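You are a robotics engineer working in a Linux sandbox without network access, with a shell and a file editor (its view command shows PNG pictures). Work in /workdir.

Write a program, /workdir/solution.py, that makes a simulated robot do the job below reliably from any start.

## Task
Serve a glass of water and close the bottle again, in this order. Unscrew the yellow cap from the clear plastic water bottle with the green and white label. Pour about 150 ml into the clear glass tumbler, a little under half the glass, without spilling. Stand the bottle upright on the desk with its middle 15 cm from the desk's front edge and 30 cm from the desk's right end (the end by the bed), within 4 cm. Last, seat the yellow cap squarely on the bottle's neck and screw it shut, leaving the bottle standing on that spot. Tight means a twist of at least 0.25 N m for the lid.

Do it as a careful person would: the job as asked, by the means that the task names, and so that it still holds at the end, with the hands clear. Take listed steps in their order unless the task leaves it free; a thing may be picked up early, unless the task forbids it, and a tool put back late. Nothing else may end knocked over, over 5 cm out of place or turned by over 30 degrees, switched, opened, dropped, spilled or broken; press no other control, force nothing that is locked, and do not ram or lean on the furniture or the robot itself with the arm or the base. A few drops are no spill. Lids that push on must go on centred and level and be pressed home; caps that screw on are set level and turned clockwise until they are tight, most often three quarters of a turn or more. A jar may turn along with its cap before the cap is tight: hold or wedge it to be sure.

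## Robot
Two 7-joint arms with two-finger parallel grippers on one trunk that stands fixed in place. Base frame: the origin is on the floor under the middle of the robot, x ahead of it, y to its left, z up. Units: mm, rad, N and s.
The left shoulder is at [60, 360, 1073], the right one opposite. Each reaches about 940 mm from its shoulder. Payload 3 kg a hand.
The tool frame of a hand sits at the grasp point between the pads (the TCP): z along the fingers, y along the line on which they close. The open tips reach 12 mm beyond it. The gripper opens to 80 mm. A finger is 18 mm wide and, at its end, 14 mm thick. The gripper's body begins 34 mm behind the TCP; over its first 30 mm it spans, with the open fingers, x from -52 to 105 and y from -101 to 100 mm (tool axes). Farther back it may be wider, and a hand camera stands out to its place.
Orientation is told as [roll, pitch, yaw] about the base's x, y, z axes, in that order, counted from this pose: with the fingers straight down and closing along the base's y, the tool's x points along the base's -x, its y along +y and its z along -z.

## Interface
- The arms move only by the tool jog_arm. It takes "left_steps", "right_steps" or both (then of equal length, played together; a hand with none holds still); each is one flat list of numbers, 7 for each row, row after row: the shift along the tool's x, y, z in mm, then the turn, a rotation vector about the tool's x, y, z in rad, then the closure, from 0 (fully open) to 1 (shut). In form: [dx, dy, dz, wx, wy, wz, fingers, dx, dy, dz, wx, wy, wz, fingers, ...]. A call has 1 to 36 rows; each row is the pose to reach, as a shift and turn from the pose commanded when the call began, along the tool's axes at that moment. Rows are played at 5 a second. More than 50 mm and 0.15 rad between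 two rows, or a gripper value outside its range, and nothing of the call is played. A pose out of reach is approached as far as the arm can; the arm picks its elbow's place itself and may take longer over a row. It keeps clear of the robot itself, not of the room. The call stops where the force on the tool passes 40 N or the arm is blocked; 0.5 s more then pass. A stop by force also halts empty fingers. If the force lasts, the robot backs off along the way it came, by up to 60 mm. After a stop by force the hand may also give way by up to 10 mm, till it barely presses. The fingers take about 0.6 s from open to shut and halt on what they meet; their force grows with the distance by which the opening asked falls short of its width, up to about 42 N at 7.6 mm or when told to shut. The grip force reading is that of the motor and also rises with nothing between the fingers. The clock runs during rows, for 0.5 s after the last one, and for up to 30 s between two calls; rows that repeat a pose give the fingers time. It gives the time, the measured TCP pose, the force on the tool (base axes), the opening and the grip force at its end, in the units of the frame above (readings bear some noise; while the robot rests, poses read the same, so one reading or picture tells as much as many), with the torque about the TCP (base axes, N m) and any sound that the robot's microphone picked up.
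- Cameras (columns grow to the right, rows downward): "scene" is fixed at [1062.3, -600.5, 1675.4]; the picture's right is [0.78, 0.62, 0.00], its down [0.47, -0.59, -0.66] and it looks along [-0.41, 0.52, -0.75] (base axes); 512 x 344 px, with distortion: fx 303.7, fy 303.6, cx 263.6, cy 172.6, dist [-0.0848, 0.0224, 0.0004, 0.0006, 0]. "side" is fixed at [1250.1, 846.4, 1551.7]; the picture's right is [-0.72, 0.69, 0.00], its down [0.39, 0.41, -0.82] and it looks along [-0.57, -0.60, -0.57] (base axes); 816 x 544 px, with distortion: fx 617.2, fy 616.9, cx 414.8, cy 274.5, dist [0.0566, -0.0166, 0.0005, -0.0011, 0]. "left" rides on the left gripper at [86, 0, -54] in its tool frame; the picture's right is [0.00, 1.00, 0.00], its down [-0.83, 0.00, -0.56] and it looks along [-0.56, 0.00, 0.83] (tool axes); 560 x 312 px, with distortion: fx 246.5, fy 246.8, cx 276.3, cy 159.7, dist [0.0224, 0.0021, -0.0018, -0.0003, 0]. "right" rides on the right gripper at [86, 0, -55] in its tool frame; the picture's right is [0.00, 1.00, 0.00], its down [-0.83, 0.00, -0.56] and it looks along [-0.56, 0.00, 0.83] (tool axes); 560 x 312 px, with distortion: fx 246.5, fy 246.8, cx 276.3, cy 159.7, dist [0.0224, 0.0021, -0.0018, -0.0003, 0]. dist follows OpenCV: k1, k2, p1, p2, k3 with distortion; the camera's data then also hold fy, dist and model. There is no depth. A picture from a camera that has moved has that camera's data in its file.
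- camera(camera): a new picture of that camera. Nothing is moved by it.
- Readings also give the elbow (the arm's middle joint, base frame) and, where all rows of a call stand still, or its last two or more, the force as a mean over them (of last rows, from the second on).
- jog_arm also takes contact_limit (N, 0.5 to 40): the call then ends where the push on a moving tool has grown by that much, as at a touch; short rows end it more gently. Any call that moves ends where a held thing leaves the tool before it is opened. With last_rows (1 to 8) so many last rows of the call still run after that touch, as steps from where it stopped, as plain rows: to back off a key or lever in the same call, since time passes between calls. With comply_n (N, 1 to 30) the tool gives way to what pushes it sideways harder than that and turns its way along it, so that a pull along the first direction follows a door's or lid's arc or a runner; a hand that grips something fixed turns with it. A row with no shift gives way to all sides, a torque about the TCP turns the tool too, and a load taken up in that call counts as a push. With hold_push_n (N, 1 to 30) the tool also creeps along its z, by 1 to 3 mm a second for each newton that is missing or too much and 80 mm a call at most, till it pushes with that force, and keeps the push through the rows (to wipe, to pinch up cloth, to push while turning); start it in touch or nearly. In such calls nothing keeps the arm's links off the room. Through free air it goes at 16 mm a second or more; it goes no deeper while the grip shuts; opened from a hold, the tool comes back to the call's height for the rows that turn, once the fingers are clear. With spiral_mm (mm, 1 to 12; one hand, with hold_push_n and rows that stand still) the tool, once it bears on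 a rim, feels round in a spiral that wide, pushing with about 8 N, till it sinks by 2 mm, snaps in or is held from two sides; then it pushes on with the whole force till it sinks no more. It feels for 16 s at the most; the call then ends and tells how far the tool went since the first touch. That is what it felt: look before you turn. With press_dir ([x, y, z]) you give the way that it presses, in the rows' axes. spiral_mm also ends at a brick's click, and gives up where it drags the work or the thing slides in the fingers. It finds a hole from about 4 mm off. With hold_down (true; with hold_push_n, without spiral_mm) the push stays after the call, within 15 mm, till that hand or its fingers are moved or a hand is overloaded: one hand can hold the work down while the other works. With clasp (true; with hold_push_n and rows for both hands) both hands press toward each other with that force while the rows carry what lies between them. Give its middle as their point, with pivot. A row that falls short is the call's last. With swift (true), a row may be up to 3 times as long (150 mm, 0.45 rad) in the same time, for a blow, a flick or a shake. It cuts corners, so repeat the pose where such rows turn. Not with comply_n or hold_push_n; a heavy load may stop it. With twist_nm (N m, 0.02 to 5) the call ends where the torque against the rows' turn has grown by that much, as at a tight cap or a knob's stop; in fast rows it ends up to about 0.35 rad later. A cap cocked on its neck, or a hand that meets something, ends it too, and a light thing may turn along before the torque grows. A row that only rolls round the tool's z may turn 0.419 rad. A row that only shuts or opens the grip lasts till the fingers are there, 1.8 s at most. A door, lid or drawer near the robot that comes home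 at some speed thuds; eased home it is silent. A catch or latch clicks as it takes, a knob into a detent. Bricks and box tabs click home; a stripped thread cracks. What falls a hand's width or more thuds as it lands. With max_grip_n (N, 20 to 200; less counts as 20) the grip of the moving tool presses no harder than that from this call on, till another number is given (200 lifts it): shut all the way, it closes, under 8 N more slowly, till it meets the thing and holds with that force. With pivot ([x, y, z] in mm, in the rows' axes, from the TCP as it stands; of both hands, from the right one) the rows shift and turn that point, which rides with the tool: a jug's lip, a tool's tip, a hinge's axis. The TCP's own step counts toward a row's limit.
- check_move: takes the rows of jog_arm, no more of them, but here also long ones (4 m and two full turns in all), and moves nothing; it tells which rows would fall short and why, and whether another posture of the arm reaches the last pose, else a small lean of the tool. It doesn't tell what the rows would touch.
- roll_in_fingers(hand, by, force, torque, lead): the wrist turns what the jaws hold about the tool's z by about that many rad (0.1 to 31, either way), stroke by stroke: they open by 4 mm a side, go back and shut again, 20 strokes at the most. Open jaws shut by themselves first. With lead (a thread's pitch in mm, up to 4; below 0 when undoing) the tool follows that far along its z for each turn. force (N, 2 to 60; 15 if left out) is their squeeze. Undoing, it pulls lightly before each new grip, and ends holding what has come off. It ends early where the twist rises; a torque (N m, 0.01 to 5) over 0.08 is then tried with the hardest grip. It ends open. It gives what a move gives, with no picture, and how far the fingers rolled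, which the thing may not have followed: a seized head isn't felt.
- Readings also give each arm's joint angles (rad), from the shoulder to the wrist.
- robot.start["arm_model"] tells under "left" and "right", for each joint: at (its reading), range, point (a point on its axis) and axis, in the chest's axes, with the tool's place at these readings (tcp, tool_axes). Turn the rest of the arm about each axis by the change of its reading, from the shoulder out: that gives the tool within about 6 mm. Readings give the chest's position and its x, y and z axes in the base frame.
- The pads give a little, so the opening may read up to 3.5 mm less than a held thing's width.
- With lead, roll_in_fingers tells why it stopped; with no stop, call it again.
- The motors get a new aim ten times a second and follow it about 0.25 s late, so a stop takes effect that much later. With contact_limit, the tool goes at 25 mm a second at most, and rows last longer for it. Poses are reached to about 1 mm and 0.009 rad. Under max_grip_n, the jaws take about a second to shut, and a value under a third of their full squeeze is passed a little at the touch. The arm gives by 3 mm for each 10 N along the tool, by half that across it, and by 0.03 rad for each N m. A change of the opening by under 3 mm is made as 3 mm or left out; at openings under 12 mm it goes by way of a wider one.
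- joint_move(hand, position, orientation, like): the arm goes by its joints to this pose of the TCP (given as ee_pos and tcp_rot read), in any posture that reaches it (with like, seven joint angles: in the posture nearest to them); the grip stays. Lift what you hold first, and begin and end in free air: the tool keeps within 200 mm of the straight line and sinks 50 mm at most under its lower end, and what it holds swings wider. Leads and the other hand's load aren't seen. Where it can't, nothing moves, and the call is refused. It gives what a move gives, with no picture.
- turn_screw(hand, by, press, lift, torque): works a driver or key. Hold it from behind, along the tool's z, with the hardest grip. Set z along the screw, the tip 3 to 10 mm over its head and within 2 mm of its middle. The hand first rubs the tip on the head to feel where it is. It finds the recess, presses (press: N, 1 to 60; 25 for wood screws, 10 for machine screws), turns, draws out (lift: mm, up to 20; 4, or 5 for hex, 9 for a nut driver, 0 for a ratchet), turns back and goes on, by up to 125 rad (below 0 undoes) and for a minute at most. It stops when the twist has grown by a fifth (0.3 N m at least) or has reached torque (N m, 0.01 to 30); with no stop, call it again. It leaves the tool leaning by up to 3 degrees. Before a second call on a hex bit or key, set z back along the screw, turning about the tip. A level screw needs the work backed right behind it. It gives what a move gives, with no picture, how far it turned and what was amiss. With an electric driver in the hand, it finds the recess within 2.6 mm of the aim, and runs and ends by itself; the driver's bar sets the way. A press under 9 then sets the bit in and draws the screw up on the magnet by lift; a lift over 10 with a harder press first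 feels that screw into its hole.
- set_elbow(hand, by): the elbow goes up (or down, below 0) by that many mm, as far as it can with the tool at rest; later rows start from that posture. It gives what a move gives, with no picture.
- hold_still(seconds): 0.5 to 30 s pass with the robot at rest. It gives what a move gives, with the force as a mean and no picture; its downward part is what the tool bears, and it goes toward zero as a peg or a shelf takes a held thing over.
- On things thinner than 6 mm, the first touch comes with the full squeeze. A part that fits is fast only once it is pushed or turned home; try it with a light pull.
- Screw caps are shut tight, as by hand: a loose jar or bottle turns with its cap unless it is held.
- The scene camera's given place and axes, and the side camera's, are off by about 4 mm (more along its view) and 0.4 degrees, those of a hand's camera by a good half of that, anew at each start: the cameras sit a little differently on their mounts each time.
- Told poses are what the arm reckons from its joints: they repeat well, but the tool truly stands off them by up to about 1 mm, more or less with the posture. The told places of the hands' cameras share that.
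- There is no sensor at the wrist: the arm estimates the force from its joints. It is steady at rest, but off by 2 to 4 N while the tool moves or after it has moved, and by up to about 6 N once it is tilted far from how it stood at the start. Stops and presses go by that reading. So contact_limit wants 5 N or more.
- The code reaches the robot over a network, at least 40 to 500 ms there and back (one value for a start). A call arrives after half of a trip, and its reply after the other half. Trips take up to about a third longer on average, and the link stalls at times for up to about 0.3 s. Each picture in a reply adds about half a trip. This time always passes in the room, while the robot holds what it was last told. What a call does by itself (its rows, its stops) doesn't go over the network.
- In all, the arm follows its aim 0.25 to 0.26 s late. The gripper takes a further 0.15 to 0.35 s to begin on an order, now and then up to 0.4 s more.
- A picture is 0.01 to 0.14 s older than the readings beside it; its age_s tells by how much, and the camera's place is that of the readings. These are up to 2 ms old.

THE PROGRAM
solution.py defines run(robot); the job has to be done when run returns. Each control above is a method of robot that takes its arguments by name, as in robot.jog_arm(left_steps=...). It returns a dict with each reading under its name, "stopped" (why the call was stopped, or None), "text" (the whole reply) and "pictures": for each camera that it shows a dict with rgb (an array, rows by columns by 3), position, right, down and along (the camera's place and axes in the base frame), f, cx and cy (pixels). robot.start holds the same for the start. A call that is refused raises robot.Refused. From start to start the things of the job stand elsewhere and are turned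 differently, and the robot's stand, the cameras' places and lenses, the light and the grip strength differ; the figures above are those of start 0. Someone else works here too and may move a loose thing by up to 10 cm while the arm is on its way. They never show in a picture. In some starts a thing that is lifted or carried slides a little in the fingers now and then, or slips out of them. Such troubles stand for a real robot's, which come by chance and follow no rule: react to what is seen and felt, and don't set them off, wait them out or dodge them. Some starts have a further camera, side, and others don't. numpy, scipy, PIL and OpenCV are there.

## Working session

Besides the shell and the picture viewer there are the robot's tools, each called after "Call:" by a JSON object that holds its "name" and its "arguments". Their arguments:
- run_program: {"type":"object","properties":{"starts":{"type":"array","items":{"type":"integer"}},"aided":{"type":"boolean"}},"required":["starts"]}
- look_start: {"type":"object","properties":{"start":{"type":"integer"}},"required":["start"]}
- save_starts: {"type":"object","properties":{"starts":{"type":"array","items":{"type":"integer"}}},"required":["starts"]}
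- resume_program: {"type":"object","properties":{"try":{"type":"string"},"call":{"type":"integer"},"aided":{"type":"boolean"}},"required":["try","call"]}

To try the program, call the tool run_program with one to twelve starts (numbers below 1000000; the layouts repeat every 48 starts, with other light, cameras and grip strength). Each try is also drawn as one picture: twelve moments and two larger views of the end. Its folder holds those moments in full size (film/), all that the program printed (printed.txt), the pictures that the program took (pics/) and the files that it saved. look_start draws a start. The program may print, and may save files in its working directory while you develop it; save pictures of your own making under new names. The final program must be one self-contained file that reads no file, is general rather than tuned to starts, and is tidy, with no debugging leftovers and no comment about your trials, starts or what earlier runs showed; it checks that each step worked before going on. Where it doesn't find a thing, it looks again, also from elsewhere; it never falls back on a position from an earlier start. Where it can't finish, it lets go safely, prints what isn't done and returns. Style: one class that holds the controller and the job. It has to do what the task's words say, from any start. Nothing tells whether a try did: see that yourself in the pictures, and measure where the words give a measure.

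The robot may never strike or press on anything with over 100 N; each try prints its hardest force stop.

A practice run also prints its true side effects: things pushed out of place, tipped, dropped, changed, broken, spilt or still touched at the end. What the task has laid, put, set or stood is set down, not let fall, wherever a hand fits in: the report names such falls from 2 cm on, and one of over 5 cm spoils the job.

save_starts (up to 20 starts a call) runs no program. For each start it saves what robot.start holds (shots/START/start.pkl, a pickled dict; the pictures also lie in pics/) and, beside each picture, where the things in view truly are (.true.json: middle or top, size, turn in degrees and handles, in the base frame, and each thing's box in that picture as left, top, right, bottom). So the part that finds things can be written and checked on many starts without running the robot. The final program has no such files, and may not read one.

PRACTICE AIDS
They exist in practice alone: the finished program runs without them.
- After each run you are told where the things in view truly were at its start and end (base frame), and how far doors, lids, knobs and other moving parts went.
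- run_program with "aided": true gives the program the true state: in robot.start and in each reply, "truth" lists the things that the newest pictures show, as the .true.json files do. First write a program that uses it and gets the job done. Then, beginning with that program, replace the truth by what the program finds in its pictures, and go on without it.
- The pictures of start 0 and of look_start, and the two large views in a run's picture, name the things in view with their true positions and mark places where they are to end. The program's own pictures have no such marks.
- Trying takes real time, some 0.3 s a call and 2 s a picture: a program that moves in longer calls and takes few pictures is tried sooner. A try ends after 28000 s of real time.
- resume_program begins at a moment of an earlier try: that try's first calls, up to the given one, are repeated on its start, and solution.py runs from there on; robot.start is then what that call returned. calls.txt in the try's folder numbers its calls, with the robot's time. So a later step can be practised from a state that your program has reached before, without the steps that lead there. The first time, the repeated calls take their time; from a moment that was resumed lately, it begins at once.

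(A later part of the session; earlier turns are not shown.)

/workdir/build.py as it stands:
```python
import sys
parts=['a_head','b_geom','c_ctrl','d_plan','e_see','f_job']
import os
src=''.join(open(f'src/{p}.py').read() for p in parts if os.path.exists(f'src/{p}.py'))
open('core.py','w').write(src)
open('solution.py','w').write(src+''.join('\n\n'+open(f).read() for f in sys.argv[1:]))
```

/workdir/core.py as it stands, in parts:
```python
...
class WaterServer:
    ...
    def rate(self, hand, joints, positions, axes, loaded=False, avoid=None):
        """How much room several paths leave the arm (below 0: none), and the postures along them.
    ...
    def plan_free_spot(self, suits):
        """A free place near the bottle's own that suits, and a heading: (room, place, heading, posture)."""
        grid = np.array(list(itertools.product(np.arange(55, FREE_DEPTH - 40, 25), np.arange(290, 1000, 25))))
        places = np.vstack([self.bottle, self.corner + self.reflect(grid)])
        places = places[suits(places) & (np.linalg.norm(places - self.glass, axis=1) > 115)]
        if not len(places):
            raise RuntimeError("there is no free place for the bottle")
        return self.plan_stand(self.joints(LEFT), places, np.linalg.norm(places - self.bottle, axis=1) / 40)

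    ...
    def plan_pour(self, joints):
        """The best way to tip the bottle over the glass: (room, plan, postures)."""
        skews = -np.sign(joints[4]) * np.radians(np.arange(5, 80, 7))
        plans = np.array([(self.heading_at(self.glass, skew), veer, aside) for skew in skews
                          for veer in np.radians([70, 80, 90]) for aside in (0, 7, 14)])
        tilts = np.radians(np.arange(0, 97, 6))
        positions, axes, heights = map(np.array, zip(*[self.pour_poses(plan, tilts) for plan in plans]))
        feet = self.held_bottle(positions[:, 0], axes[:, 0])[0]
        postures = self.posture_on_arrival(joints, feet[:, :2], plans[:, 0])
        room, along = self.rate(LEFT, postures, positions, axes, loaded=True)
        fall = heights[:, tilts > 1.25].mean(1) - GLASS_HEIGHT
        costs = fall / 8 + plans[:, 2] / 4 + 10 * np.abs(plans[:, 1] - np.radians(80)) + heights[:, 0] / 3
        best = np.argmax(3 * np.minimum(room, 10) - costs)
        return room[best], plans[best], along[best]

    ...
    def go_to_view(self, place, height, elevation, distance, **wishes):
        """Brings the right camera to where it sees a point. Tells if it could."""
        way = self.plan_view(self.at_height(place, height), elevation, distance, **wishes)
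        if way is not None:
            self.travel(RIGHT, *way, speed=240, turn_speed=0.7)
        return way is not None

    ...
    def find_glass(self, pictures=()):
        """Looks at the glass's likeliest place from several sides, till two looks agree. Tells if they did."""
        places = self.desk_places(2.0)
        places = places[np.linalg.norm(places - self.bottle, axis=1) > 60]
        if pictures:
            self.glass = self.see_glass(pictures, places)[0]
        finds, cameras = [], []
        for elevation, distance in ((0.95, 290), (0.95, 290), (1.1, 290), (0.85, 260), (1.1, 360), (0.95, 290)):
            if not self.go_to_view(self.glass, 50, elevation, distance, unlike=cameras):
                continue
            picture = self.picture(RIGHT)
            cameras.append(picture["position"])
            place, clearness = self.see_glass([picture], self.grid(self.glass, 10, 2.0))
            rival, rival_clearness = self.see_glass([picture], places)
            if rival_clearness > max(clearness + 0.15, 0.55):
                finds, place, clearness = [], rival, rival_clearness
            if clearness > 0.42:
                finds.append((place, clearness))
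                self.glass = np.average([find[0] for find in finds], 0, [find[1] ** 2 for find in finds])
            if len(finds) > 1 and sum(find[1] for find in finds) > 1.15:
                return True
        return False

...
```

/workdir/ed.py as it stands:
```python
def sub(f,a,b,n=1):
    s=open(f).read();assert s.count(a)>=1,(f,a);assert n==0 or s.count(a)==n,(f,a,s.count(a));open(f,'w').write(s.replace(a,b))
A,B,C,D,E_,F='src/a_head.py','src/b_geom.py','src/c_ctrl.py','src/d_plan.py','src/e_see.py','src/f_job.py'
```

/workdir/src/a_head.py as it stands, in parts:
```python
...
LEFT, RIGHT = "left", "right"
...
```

```bash
cd /workdir && for i in 204 262 294; do echo == $i; grep -vE "water_level|sight_|plan_grasp|plan_pour" /tmp/mock/log$i.txt | cut -c1-140 | head -24; done
```

```text
== 204
survey t=0
  #0 see_corner -> ([ 673.5 -473. ], 0.90) 
  #0 see_cap -> ([931.5 517. ], 0.20) true [np.float64(869.7626731055299), np.float64(346.2047136366223), np.float64(990.0)] 0
  #0 see_cap -> ([867.5 346.4], 0.85) true [np.float64(869.7626731055299), np.float64(346.2047136366223), np.float64(990.0)] 0
  find_glass t=8.9 ..
    #0 see_glass -> ([ 749.9 -322.7], 0.75) true [np.float64(751.6781320839411), np.float64(-322.96586914912723)]
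    #0 see_glass -> ([ 751.5 -320.7], 0.75) true [np.float64(751.6781320839411), np.float64(-322.96586914912723)]
    #0 see_glass -> ([ 751.5 -319.9], 0.75) true [np.float64(751.6781320839411), np.float64(-322.96586914912723)]
    #0 see_glass -> ([ 749.1 -322.6], 0.75) true [np.float64(751.6781320839411), np.float64(-322.96586914912723)]
    #0 see_glass -> ([ 749.1 -322.7], 0.75) true [np.float64(751.6781320839411), np.float64(-322.96586914912723)]
  #0 find_glass -> True 
take_bottle t=14.9
  #0 plan_stand -> (19.01, [ 803.8 -169.5], -1.09, [ 0.5  1.2  0.1  0.8  2.   0.5 -2.3]) 
  #0 plan_stand -> (14.00, [ 800.9 -160.3], -0.32, [ 1.   1.3 -0.8  0.8 -1.9  0.2 -3.5]) 
  #0 see_glass -> ([ 750.  -322.5], 0.75) true [np.float64(751.6781320839411), np.float64(-322.96586914912723)]
  #0 see_glass -> ([ 749.8 -322.4], 0.75) true [np.float64(751.6781320839411), np.float64(-322.96586914912723)]
#0 plan_stand -> (31.49, [723.5  12. ], -0.95, [ 0.2  0.7  0.2  1.8  2.3  0.8 -2.8]) 
#0 plan_stand -> (31.49, [723.5  12. ], -0.95, [ 0.2  0.7  0.2  1.8  2.3  0.8 -2.8]) 
carry t=31.9 [723.5  12. ] -0.95
  #0 see_glass -> ([ 750.  -322.8], 0.75) true [np.float64(751.6781320839411), np.float64(-322.96586914912723)]
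  #0 see_glass -> ([ 749.3 -323.4], 0.75) true [np.float64(751.6781320839411), np.float64(-322.96586914912723)]
#0 carry -> True 
set_down t=55.1
   >> t 57.6 the force on the tool changed by as much as was asked L [721.2, 15.2, 908.9] 58.0 R [672.4, -321.7, 1019.5] 80.0
== 262
survey t=0
  #0 see_corner -> ([ 680.9 -428. ], 0.90) 
  #0 see_cap -> ([ 737.9 -218. ], 0.20) true [np.float64(822.270678306503), np.float64(529.357998880311), np.float64(990.0)] 0
  #0 see_cap -> ([820.4 531.9], 0.85) true [np.float64(822.270678306503), np.float64(529.357998880311), np.float64(990.0)] 0
  find_glass t=11.1 ..
    #0 see_glass -> ([884.4 318.3], 0.75) true [np.float64(882.9895054367242), np.float64(318.0591808420912)]
    #0 see_glass -> ([883.7 319.6], 0.75) true [np.float64(882.9895054367242), np.float64(318.0591808420912)]
    #0 see_glass -> ([883.2 318.7], 0.75) true [np.float64(882.9895054367242), np.float64(318.0591808420912)]
  #0 find_glass -> False 
  find_glass t=18.3 ..
    #0 see_glass -> ([884.1 319.4], 0.75) true [np.float64(882.9895054367242), np.float64(318.0591808420912)]
    #0 see_glass -> ([884.9 319.9], 0.75) true [np.float64(882.9895054367242), np.float64(318.0591808420912)]
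    #0 see_glass -> ([883.6 319.5], 0.75) true [np.float64(882.9895054367242), np.float64(318.0591808420912)]
  #0 find_glass -> False 
  find_glass t=24.0 ..
    #0 see_glass -> ([884.9 319.7], 0.75) true [np.float64(882.9895054367242), np.float64(318.0591808420912)]
    #0 see_glass -> ([883.9 319.6], 0.75) true [np.float64(882.9895054367242), np.float64(318.0591808420912)]
    #0 see_glass -> ([883.4 319.3], 0.75) true [np.float64(882.9895054367242), np.float64(318.0591808420912)]
  #0 find_glass -> False 
clear_right t=27.3
  park_right t=27.3
clear_left t=30.2
survey t=30.2
  #0 see_corner -> ([ 678.2 -421.7], 0.90) 
== 294
survey t=0
  #0 see_corner -> ([ 625.2 -426.3], 0.90) 
  #0 see_cap -> ([826.2 377.7], 0.20) true [np.float64(720.4574923885699), np.float64(367.46484608935134), np.float64(990.0)] 0
  #0 see_cap -> ([720.1 366.6], 0.85) true [np.float64(720.4574923885699), np.float64(367.46484608935134), np.float64(990.0)] 0
  find_glass t=8.9 ..
    #0 see_glass -> ([686.3 -28. ], 0.75) true [np.float64(687.0327210176035), np.float64(-30.182484717049192)]
    #0 see_glass -> ([684.9 -31.4], 0.75) true [np.float64(687.0327210176035), np.float64(-30.182484717049192)]
    #0 see_glass -> ([685.2 -31.4], 0.75) true [np.float64(687.0327210176035), np.float64(-30.182484717049192)]
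    #0 see_glass -> ([685.  -28.5], 0.75) true [np.float64(687.0327210176035), np.float64(-30.182484717049192)]
    #0 see_glass -> ([684.7 -29. ], 0.75) true [np.float64(687.0327210176035), np.float64(-30.182484717049192)]
  #0 find_glass -> True 
take_bottle t=19.3
  #0 plan_stand -> (20.08, [ 770.2 -131.3], -1.51, [ 0.4  1.2  0.2  1.   1.6  1.  -2.1]) 
  #0 plan_stand -> (20.08, [ 770.2 -131.3], -0.22, [-2.  -1.2  2.3  1.2 -2.   0.3 -3.4]) 
  #0 see_glass -> ([685.9 -28.2], 0.75) true [np.float64(687.0327210176035), np.float64(-30.182484717049192)]
  #0 see_glass -> ([685.9 -29.3], 0.75) true [np.float64(687.0327210176035), np.float64(-30.182484717049192)]
set_down t=36.3
   >> t 37.4 the force on the tool changed by as much as was asked L [715.9, 369.1, 909.0] 58.0 R [613.0, -59.8, 1019.4] 80.0
clear_right t=37.4
  park_right t=37.4
clear_left t=39.9
survey t=45.9
  #0 see_corner -> ([ 627.3 -425.8], 0.90) 
  #0 see_cap -> ([ 921.3 -293.8], 0.20) true [np.float64(720.4853610395378), np.float64(367.53104507668127), np.float64(990.0)] 0
```

```bash
cd /workdir && python3 - <<'EOF'
from ed import *
sub(D,"np.arange(290, 1000, 25)","np.arange(165, 1000, 25)")
sub(D,'''        room, along = self.rate(LEFT, postures, positions, axes, loaded=True)
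        fall =''','''        room, along = self.rate(LEFT, postures, positions, axes, loaded=True)
        if self.cap is not None:
            room = np.minimum(room, np.linalg.norm(feet[:, :2] - self.cap, axis=1) - 80)
        fall =''')
sub(F,'''            if not self.go_to_view(self.glass, 50, elevation, distance, unlike=cameras):
                continue
''','''            if not any(self.go_to_view(self.glass, 50, elevation, distance, unlike=seen) for seen in (cameras, [])):
                continue
''')
EOF
python3 build.py; timeout 500 python3 mock.py "[187,210,216,259,262,281,294,204]" | cut -c1-300; grep -A6 lay_cap /tmp/mock/log204.txt | head -12 | cut -c1-150
```

```text
187 ok [ 570. -480.] [172. 595.] [144. 181.] t=323 calls=182 cpu=5 vol=143 off=2 {} 
210 ok [ 570. -430.] [172. 725.] [172. 161.] t=249 calls=150 cpu=3 vol=146 off=6 {} 
216 ok [ 670. -430.] [144. 750.] [ 37. 219.] t=324 calls=185 cpu=4 vol=146 off=26 {} 
259 ok [ 620. -430.] [ 51. 848.] [153. 172.] t=329 calls=193 cpu=5 vol=147 off=5 {} 
262 FAIL [ 670. -430.] [152. 959.] [213. 748.] t=89 calls=55 cpu=1 vol=0 off=659 {'off': (-659, ''), 'vol': (-150, '')} Trouble: the glass is not to be seen. Trouble: the glass is not to be seen. Trouble: the glass is not to be seen. Not done: unscrewing the cap, pouring the water, standing the bott
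281 ok [ 670. -430.] [208. 547.] [ 72. 378.] t=250 calls=146 cpu=3 vol=145 off=29 {'bedge': (-25, 'jog<walk')} 
294 ok [ 620. -430.] [100. 797.] [ 67. 400.] t=258 calls=155 cpu=4 vol=146 off=2 {} 
204 FAIL [ 670. -480.] [200. 826.] [ 82. 157.] t=104 calls=55 cpu=2 vol=0 off=215 {'off': (-215, ''), 'vol': (-150, '')} Trouble: there is no way to carry the cap. Trouble: there is no way to carry the cap. Not done: unscrewing the cap, pouring the water, standing the bottle on its spot, screwing th
lay_cap_aside t=96.9 top
  put_cap_down t=96.9 [ 768.5 -388. ]
set_down t=96.9
   >> t 98.0 the force on the tool changed by as much as was asked L [721.2, 15.2, 906.0] 58.0 R [722.9, 11.7, 1025.5] 30.7
clear_right t=98.0
  put_cap_down t=98.0 [ 768.5 -388. ]
clear_left t=98.0
```

```bash
cd /workdir && ls && wc -l src/*.py solution.py && awk 'length>120' solution.py | wc -l
```

```text
_dev.py
_e1.py
_e2.py
_e3.py
_e4.py
_e5.py
_kin.py
af.py
build.py
core.py
dev1.py
dev1_old.py
ed.py
final_v1.py
kin.py
kin0.py
ky.py
ky2.py
ky3.py
ky4.py
ky5.py
ky6.py
l8.py
la.py
lb.py
lb2.py
lb3.py
lb4.py
levels.pkl
lg.sh
lp.py
lt.py
lv.py
m1.py
mk.sh
mock.py
mont.py
ms.sh
offl.py
p1.py
p10.py
p2.py
p3.py
p4.py
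p5.py
p6.py
p7.py
p8.py
p9.py
pics
pk.py
q1.py
q2.py
q3.py
q4.py
runs
see0.py
shots
solution.py
src
src_bak_0600
src_bak_v1
src_old
start0
t1.py
t10.py
t11.py
t12.py
t13.py
t2.py
t3.py
t4.py
t5.py
t6.py
t7.py
t8.py
t9.py
tab.py
view
wl.py
x1.py
x2.py
x3.py
x4.py
   107 src/a_head.py
   187 src/b_geom.py
   107 src/c_ctrl.py
   305 src/d_plan.py
   226 src/e_see.py
   612 src/f_job.py
  1544 solution.py
  3088 total
1
```

```bash
cd /workdir && cat src/a_head.py src/b_geom.py src/c_ctrl.py
```

```text
"""Serve a glass of water and close the bottle again.

The left hand holds the bottle from the side (its camera below the fingers) and pours.
The right hand turns the cap from above and lays it aside meanwhile; its camera watches the desk and the water.
Where the left hand cannot reach to pour, the arms swap their parts for the pour. The controller then mirrors the
world, so that LEFT always names the hand that has the bottle.
All lengths are in mm and in the base frame unless a comment says otherwise.
"""
import functools
import itertools

import cv2
import numpy as np
from scipy.spatial.transform import Rotation, Slerp

LEFT, RIGHT = "left", "right"
UP = np.array([0.0, 0.0, 1.0])
FINGERS_DOWN = np.diag([-1.0, 1.0, -1.0])
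CAMERA_PLACE = np.array([86.0, 0.0, -55.0])  # in the tool's axes

# The job.
POUR_ML = 150.0
SPOT_FROM_CORNER = np.array([150.0, 300.0])
SPOT_LEEWAY = 28.0
TIGHT_NM = 0.45
STEPS = ("unscrewing the cap", "pouring the water", "standing the bottle on its spot", "screwing the cap shut")

# The room and the things. Heights of things count from the desk top.
DESK_Z = 780.0
EDGE_SHADE = 5.0  # the cloth's colours fade so far inside the desk's edges
FREE_DEPTH = 270.0  # behind this strip along the front edge lies clutter
CLUTTER_HEIGHT = 65.0
TALL_DEPTH = 430.0  # from here on stand the computer and the monitors
GLASS_HEIGHT, GLASS_RIM, GLASS_FOOT = 92.0, 38.7, 30.6
WELL_FLOOR, WELL_RADII = 11.5, (31.0, 38.2)  # the glass's inside
LEVELS = np.arange(4, 80, 0.5)
BOTTLE_HEIGHT, BOTTLE_RADIUS, MOUTH_RADIUS = 213.0, 32.0, 12.0
LABEL_BOTTOM, LABEL_TOP = 63.2, 112.0
RING_BOTTOM, RING_TOP = 199.3, 202.7  # the yellow ring that stays on the neck
CAP_TOP, CAP_HEIGHT, CAP_RADIUS = 216.5, 13.0, 15.8
THREAD_PITCH = 3.0
SHUT_GAP, SEATED_GAP = 2.2, 5.6  # between ring and cap

# The flow: each rad of tilt past its onset lets so many ml out, which take so many seconds to follow.
ML_PER_RAD, FLOW_LAG = 1090.0, 3.3
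FIRST_TILT, LAST_TILT = np.radians(60), np.radians(97)

# Places and yaws from which the hands look down, high over everything on the desk.
CORNER_VIEWS = ((770, -250, 1130, -1.4), (700, -330, 1160, -0.9), (620, -380, 1160, -1.6), (560, -420, 1180, -0.2))
DESK_VIEWS = {
    LEFT: ((650, 270, 1190, 0), (660, 440, 1190, 0), (690, 330, 1170, 0.9), (670, 130, 1170, -0.8),
           (560, 200, 1180, 0)),
    RIGHT: ((650, -120, 1160, 0), (680, -60, 1150, 0.9), (680, -300, 1130, 0.4))}
LEFT_REST, RIGHT_REST = (440, 60, 127), (540, -20, 20)  # from the shoulders
LOOK_HEIGHT = 42.0  # of the right tool over a cap or a neck that it aims at

# How the things are held. The open bottle buckles in a hard grip.
HOLD_HEIGHT, HOLD_SHORT, HOLD_PITCH = 132.0, 4.0, 0.14
BOTTLE_GRIP_N, CAP_GRIP_N = 20, 30
CAP_HOLD_HEIGHT = 213.5
LOW_LIFT, HIGH_LIFT, CARRY_STEP = 20.0, 115.0, 30.0
FLIP_LEANS = (0.42, -0.96)

# Balls (x, y, z, radius) that fill the bottle, the hand and the arm's links, each in its own axes.
BOTTLE_BALLS = np.array(
    [(0, 0, z, 32) for z in (32, 60, 88, 112, 132)] + [(0, 0, 160, 25), (0, 0, 180, 18), (0, 0, 199, 17)]
    + [(22 * np.cos(a), 22 * np.sin(a), 9, 9) for a in np.arange(8) * np.pi / 4], float)
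HAND_BALLS = np.array(
    [(x, y, z, 10) for x, z in ((-13, -44), (13, -44), (-22, -85), (22, -85)) for y in np.linspace(-91, 91, 7)]
    + [(0, y, z, 11) for y, z in ((-45, 1), (45, 1), (-55, -22), (55, -22))]
    + [(86, 0, -62, 24), (56, 0, -86, 12), (-34, 0, -60, 22), (0, 0, -122, 45), (0, 0, -165, 45), (0, 0, -215, 46)],
    float)
WRIST_BALLS = np.array([(0, -5, 0, 56), (-50, 0, 5, 50), (-88, 0, -20, 52)], float)
FOREARM_BALLS = np.array([(0, 0, -380, 70), (0, 0, -300, 60), (0, 0, -230, 58), (0, 40, -180, 45), (0, 75, -120, 38),
                          (0, 80, -60, 38), (0, 75, 0, 55), (0, 30, 0, 55)], float)
UPPER_ARM_BALLS = np.array([(0, -50, 0, 75), (0, 50, 0, 75), (-60, 0, -70, 70), (-82, 0, -160, 70)], float)


class WaterServer:
    """Holds the controller and the job."""

    def __init__(self, robot):
        self.robot = robot
        self.state = {}
        self.take_reply(robot.start)
        self.mirrored = False
        self.closure = {LEFT: 0.0, RIGHT: 0.0}
        models, chest = robot.start["arm_model"], np.array(robot.start["chest position"])
        self.shoulder = {hand: chest + model["point"][0] for hand, model in models.items()}
        self.handedness = {hand: np.sign(model["axis"][0][2]) for hand, model in models.items()}
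        self.limits = np.array(models[LEFT]["range"])
        self.start_joints = self.joints(LEFT)
        self.mount_error = {(hand, mirrored): np.zeros(3)  # of the hands' cameras, in the tools' axes
                            for hand in (LEFT, RIGHT) for mirrored in (False, True)}
        self.corner = None  # the desk's front right corner
        self.glass = None
        self.bottle = None
        self.cap = None  # where it lies on the desk
        self.heading = None  # the way the left fingers point while they hold the upright bottle
        self.holding = False
        self.first_hold = None  # where the label showed the bottle's foot just after it was gripped
        self.slide = 0.0  # how far the bottle has sunk in the fingers since
        self.pour_plan, self.tilt = None, 0.0
        self.level, self.poured = 0.0, 0.0
        self.leeway = SPOT_LEEWAY
        self.steps_done = 0

    # ---------------------------------------------------------------- geometry

    @staticmethod
    def turn(axis, angle):
        """Rotation matrices about the x (0), y (1) or z (2) axis."""
        angle = np.asarray(angle, float)
        matrix = np.zeros(angle.shape + (3, 3))
        i, j = (axis + 1) % 3, (axis + 2) % 3
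        matrix[..., axis, axis] = 1
        matrix[..., i, i] = matrix[..., j, j] = np.cos(angle)
        matrix[..., j, i] = np.sin(angle)
        matrix[..., i, j] = -np.sin(angle)
        return matrix

    @staticmethod
    def way(angle):
        return np.stack([np.cos(angle), np.sin(angle)], -1)

    @staticmethod
    def bearing(vector):
        return np.arctan2(vector[..., 1], vector[..., 0])

    @staticmethod
    def wrap(angle):
        return (angle + np.pi) % (2 * np.pi) - np.pi

    @staticmethod
    def at_height(place, height):
        """Points that lie so high over these places on the desk."""
        x, y, z = np.broadcast_arrays(place[..., 0], place[..., 1], DESK_Z + np.asarray(height, float))
        return np.stack([x, y, z], -1)

    @staticmethod
    def placed(balls, origin, axes):
        centres = origin[..., None, :] + balls[:, :3] @ np.swapaxes(axes, -1, -2)
        return np.concatenate([centres, np.broadcast_to(balls[:, 3:], centres.shape[:-1] + (1,))], -1)

    @staticmethod
    def line(start, end, steps):
        """Poses on the straight way between two poses, without the first."""
        share = np.arange(1, steps + 1)[:, None] / steps
        swing = Rotation.from_matrix(end[1] @ start[1].T).as_rotvec()
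        return start[0] + share * (end[0] - start[0]), Rotation.from_rotvec(share * swing).as_matrix() @ start[1]

    @staticmethod
    def polyline(corners, count):
        """Evenly spaced points on the way through these corners, and its length."""
        corners = np.array(corners)
        run = np.append(0, np.cumsum(np.linalg.norm(np.diff(corners, axis=0), axis=1) + 1e-6))
        return np.stack([np.interp(np.linspace(0, run[-1], count), run, c) for c in corners.T], -1), run[-1]

    def chain(self, poses, steps):
        parts = [self.line(a, b, steps) for a, b in zip(poses, poses[1:])]
        return np.concatenate([part[0] for part in parts]), np.concatenate([part[1] for part in parts])

    def from_above(self, yaw, lean=0.0):
        """Tool axes with the fingers down, leaning towards the way the hand's camera looks."""
        return self.turn(2, yaw) @ self.turn(1, -np.asarray(lean)) @ FINGERS_DOWN

    def hold_pose(self, foot, axes):
        """The left tool's pose for a held bottle with this foot and these axes (x: heading, z: to the mouth)."""
        grip = np.array([-HOLD_SHORT, 0.0, HOLD_HEIGHT + self.slide])
        return foot + axes @ grip, axes @ self.turn(1, np.pi / 2 + HOLD_PITCH)

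    def held_bottle(self, position, axes):
        """The foot and the axes of the bottle that the left tool holds in this pose."""
        axes = axes @ self.turn(1, -np.pi / 2 - HOLD_PITCH)
        return position - axes @ np.array([-HOLD_SHORT, 0.0, HOLD_HEIGHT + self.slide]), axes

    def upright_pose(self, place, heading, lift=0.0):
        return self.hold_pose(self.at_height(place, lift), self.turn(2, heading))

    # ---------------------------------------------------------------- the arms' model

    def links(self, hand, joints):
        """The links' axes, and the places of elbow, wrist and tool, at these joint angles."""
        axes, frame = [], np.eye(3)
        for i in range(7):
            step = self.turn(1, joints[..., i]) if i % 2 else self.turn(2, self.handedness[hand] * joints[..., i])
            frame = frame @ step
            axes.append(frame)
        elbow = self.shoulder[hand] + axes[2] @ [82.5, 0, 316]
        wrist = elbow + axes[3] @ [-82.5, 0, 384]
        return axes, elbow, wrist, wrist + axes[5] @ [-88, 0, 207]

    def arm_balls(self, hand, joints):
        axes, elbow, wrist, tool = self.links(hand, joints)
        mirror = [1, self.handedness[hand], 1, 1]
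        return np.concatenate([self.placed(HAND_BALLS, tool, axes[6]),
                               self.placed(WRIST_BALLS * mirror, wrist, axes[5]),
                               self.placed(FOREARM_BALLS * mirror, wrist, axes[4]),
                               self.placed(UPPER_ARM_BALLS, elbow, axes[2])], -2)

    def follow(self, hand, joints, positions, axes):
        """Predicts the postures along several paths, which the arm takes by the least change of its joints.

        Returns the postures and, for each, by how much the tool misses its pose.
        """
        low, high = self.limits[:, 0] + 0.04, self.limits[:, 1] - 0.04
        low[3] = 0.6  # just short of the stretched elbow
        joints = np.broadcast_to(joints, (len(positions), 7))
        postures, misses = [], []
        for k in range(positions.shape[1]):
            for _ in range(4):
                frames, elbow, wrist, tool = self.links(hand, joints)
                shift = positions[:, k] - tool
                swing = Rotation.from_matrix(axes[:, k] @ np.swapaxes(frames[6], 1, 2)).as_rotvec()
                miss = np.linalg.norm(shift, axis=1) + 200 * np.linalg.norm(swing, axis=1)
                if miss.max() < 0.3:
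                    break
                hinges = np.stack([frame[..., 1] if i % 2 else self.handedness[hand] * frame[..., 2]
                                   for i, frame in enumerate(frames)], 1)
                pivots = np.stack(np.broadcast_arrays(*[self.shoulder[hand]] * 3, elbow, wrist, wrist, tool), 1)
                rows = np.concatenate([np.cross(hinges, tool[:, None] - pivots) / 1000, hinges], 2)
                error = np.concatenate([shift / 1000, swing], 1)[..., None]
                for _ in range(2):
                    change = (rows @ np.linalg.solve(np.swapaxes(rows, 1, 2) @ rows + 2e-5 * np.eye(6), error))[..., 0]
                    stuck = ((joints <= low) & (change < 0)) | ((joints >= high) & (change > 0))
                    rows = rows * ~stuck[..., None]
                change /= np.maximum(1, np.abs(change).max(1, keepdims=True) / 0.35)
                joints = np.clip(joints + change, low, high)
            postures.append(joints)
            misses.append(miss)
        return np.stack(postures, 1), np.stack(misses, 1)

    def side_posture(self, side, position, axes):
        """A left-arm posture for a level hand, its wrist above the hand and bent to one side (+1 or -1)."""
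        seed = np.array([0.0, 0.7, 0.0, 1.9, 2.2 * side, 1.0, -2.9])
        seed[0] = -self.bearing(position - self.shoulder[LEFT])
        frames, _, _, tool = self.links(LEFT, seed)
        path = self.line((tool, frames[6]), (position, axes), 8)
        return self.follow(LEFT, seed, path[0][None], path[1][None])[0][0, -1]

    # ---------------------------------------------------------------- clearances

    def floor_under(self, balls):
        """The height of the desk, or of what may stand on it, under these balls."""
        depth = balls[..., 0] + 0.7 * balls[..., 3] - self.corner[0]
        floor = np.where(depth > -40, DESK_Z, 0.0)
        return floor + CLUTTER_HEIGHT * np.clip((depth - FREE_DEPTH) / 60, 0, 1) + 500 * (depth > TALL_DEPTH)

    def gap_to_desk(self, balls):
        return (balls[..., 2] - balls[..., 3] - self.floor_under(balls)).min(-1)

    @staticmethod
    def gap_to_column(balls, place, radius, height):
        beside = np.linalg.norm(balls[..., :2] - place, axis=-1) - radius
        above = balls[..., 2] - DESK_Z - height
        distance = np.hypot(np.maximum(beside, 0), np.maximum(above, 0)) + np.minimum(np.maximum(beside, above), 0)
        return (distance - balls[..., 3]).min(-1)

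    def gap_to_glass(self, balls):
        return self.gap_to_column(balls, self.glass, GLASS_RIM + 1, GLASS_HEIGHT)

    @staticmethod
    def gap_between(balls, others):
        centres, other_centres = balls[..., :3], others[:, :3]
        squares = (centres ** 2).sum(-1)[..., None] - 2 * centres @ other_centres.T + (other_centres ** 2).sum(-1)
        return (np.sqrt(np.maximum(squares, 0)) - balls[..., 3:] - others[:, 3]).min((-1, -2))

    def gap_to_arm(self, balls, others):
        """The gap between the two arms' balls, less an allowance for how roughly the larger ones fit."""
        swell = [1, 1, 1, 1.25]
        return self.gap_between(balls * swell, others * swell) - 5

    def gap_to_rays(self, targets, cameras, balls):
        """How far these balls keep from the lines of sight."""
        rays = targets[..., None, :] + np.linspace(0.12, 1, 16)[:, None] * (cameras - targets)[:, None]
        return self.gap_between(np.concatenate([rays, np.zeros(rays.shape[:2] + (1,))], -1), balls)

    def rate(self, hand, joints, positions, axes, loaded=False, avoid=None):
        """How much room several paths leave the arm (below 0: none), and the postures along them.

        An arm that starts too near to the balls it is to avoid may stay as near.
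        """
        postures, misses = self.follow(hand, joints, positions, axes)
        balls = self.arm_balls(hand, postures)
        room = np.minimum(self.gap_to_desk(balls), self.gap_to_glass(balls))
        if loaded:
            room = np.minimum(room, self.gap_to_glass(self.placed(BOTTLE_BALLS, *self.held_bottle(positions, axes))))
        if avoid is not None:
            too_near = np.maximum(6 - self.gap_to_arm(self.arm_balls(hand, np.atleast_2d(joints)), avoid), 0)
            room = np.minimum(room, np.array([self.gap_to_arm(path, avoid) for path in balls]) + too_near[:, None])
        to_limit = np.minimum(postures - self.limits[:, 0], self.limits[:, 1] - postures).min(-1)
        ease = np.minimum(6 + 60 * to_limit, 6 + 60 * (postures[..., 3] - 0.6))
        return np.minimum(np.minimum(room, ease), 40 - 25 * misses).min(1), postures

    # ---------------------------------------------------------------- the controller

    def take_reply(self, reply):
        self.state.update({name: value for name, value in reply.items() if name != "pictures"})
        return reply

    def real(self, hand):
        """The robot's name for the hand that plays this part."""
        return {LEFT: RIGHT, RIGHT: LEFT}[hand] if self.mirrored else hand

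    def reflect(self, vectors):
        """Takes places or shifts from the real world to the one that the controller shows, or back."""
        vectors = np.array(vectors, float)
        vectors[..., 1] *= -1 if self.mirrored else 1
        return vectors

    def reflect_turn(self, angles):
        """Likewise for rotation vectors, or for roll, pitch and yaw."""
        return self.reflect(angles) * (-1 if self.mirrored else 1)

    def pose(self, hand):
        turn = Rotation.from_euler("xyz", self.reflect_turn(self.state[self.real(hand) + "_tcp_rot"]))
        return self.reflect(self.state[self.real(hand) + "_ee_pos"]), turn.as_matrix() @ FINGERS_DOWN

    def joints(self, hand):
        return np.array(self.state[self.real(hand) + "_joint angles"], float)

    def opening(self, hand):
        return self.state[self.real(hand) + "_grip_width"]

    def jog(self, hand, shifts, turns, **options):
        rows = np.column_stack([self.reflect(shifts), self.reflect_turn(turns), [self.closure[hand]] * len(shifts)])
        return self.take_reply(self.robot.jog_arm(**{self.real(hand) + "_steps": rows.ravel().tolist()}, **options))

    def play(self, hand, positions, axes, **options):
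        """Jogs the tool through these poses. Returns why it was stopped, or None."""
        for first in range(0, len(positions), 36):
            origin, frame = self.pose(hand)
            reply = self.jog(hand, (positions[first:first + 36] - origin) @ frame,
                             Rotation.from_matrix(frame.T @ axes[first:first + 36]).as_rotvec(), **options)
            if reply["stopped"]:
                return reply["stopped"]
        return None

    def move(self, hand, *poses, speed=180.0, turn_speed=0.6, **options):
        """Moves on straight lines through these poses (mm/s, rad/s). Returns why it was stopped, or None."""
        poses = [self.pose(hand), *poses]
        parts = []
        for start, end in zip(poses, poses[1:]):
            seconds = max(np.linalg.norm(end[0] - start[0]) / speed,
                          Rotation.from_matrix(end[1] @ start[1].T).magnitude() / turn_speed)
            parts.append(self.line(start, end, max(1, int(np.ceil(5 * seconds - 0.01)))))
        return self.play(hand, *(np.concatenate(column) for column in zip(*parts)), **options)

    def shift(self, hand, offset, **options):
        position, axes = self.pose(hand)
        return self.move(hand, (position + offset, axes), **options)

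    def travel(self, hand, *poses, **options):
        """A move through free air, which has to arrive."""
        stopped = self.move(hand, *poses, **options)
        if stopped or np.linalg.norm(self.pose(hand)[0] - poses[-1][0]) > 8:
            raise RuntimeError(f"the {self.real(hand)} hand did not arrive ({stopped or 'out of reach'})")

    def glide(self, hand, positions, axes, speed, turn_speed):
        """Moves along a path (mm/s, rad/s), starting and stopping gently. Returns why it was stopped, or None."""
        position, frame = self.pose(hand)
        positions, turns = np.vstack([position, positions]), Rotation.from_matrix(np.concatenate([[frame], axes]))
        spans = np.maximum(np.linalg.norm(np.diff(positions, axis=0), axis=1) / speed,
                           (turns[1:] * turns[:-1].inv()).magnitude() / turn_speed)
        times = np.append(0, np.cumsum(spans + 1e-4))
        steps = int(np.ceil(5 * times[-1])) + 2
        paces = np.minimum(np.minimum(np.arange(1, steps + 1), np.arange(steps, 0, -1)), 3)
        at = np.minimum(np.cumsum(paces) / paces.sum(), 1) * times[-1]
        return self.play(hand, np.stack([np.interp(at, times, column) for column in positions.T], -1),
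                         Slerp(times, turns)(at).as_matrix())

    def grip(self, hand, closure, force=None):
        self.closure[hand] = closure
        self.jog(hand, np.zeros((1, 3)), np.zeros((1, 3)), **({} if force is None else {"max_grip_n": force}))

    def swing(self, hand, pose, posture):
        """Goes to a pose in free air by the joints, into a posture like this one."""
        orientation = self.reflect_turn(Rotation.from_matrix(pose[1] @ FINGERS_DOWN).as_euler("xyz"))
        reply = self.take_reply(self.robot.joint_move(hand=self.real(hand), position=self.reflect(pose[0]).tolist(),
                                                      orientation=orientation.tolist(), like=posture.tolist()))
        if reply["stopped"]:
            raise RuntimeError(f"the {self.real(hand)} arm was stopped on its way ({reply['stopped']})")

    def roll(self, angle, torque, lead):
        """Turns the cap, stroke by stroke. Returns why the fingers stopped."""
        reply = self.take_reply(self.robot.roll_in_fingers(hand=RIGHT, by=angle, force=20, torque=torque, lead=lead))
        self.closure[RIGHT] = 1.0 if self.holds_cap() else 1 - self.opening(RIGHT) / 80
        return reply["stopped"] or ""

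    def holds_cap(self):
        return 24 < self.opening(RIGHT) < 2 * CAP_RADIUS + 2

    def holds_bottle(self):
        return 44 < self.opening(LEFT) < 2 * BOTTLE_RADIUS + 2

    def picture(self, hand):
        picture = dict(self.take_reply(self.robot.camera(camera=self.real(hand)))["pictures"][self.real(hand)])
        picture.update({name: self.reflect(picture[name]) for name in ("position", "right", "down", "along")})
        picture["position"] -= self.pose(hand)[1] @ self.mount_error[hand, self.mirrored]
        return picture
```

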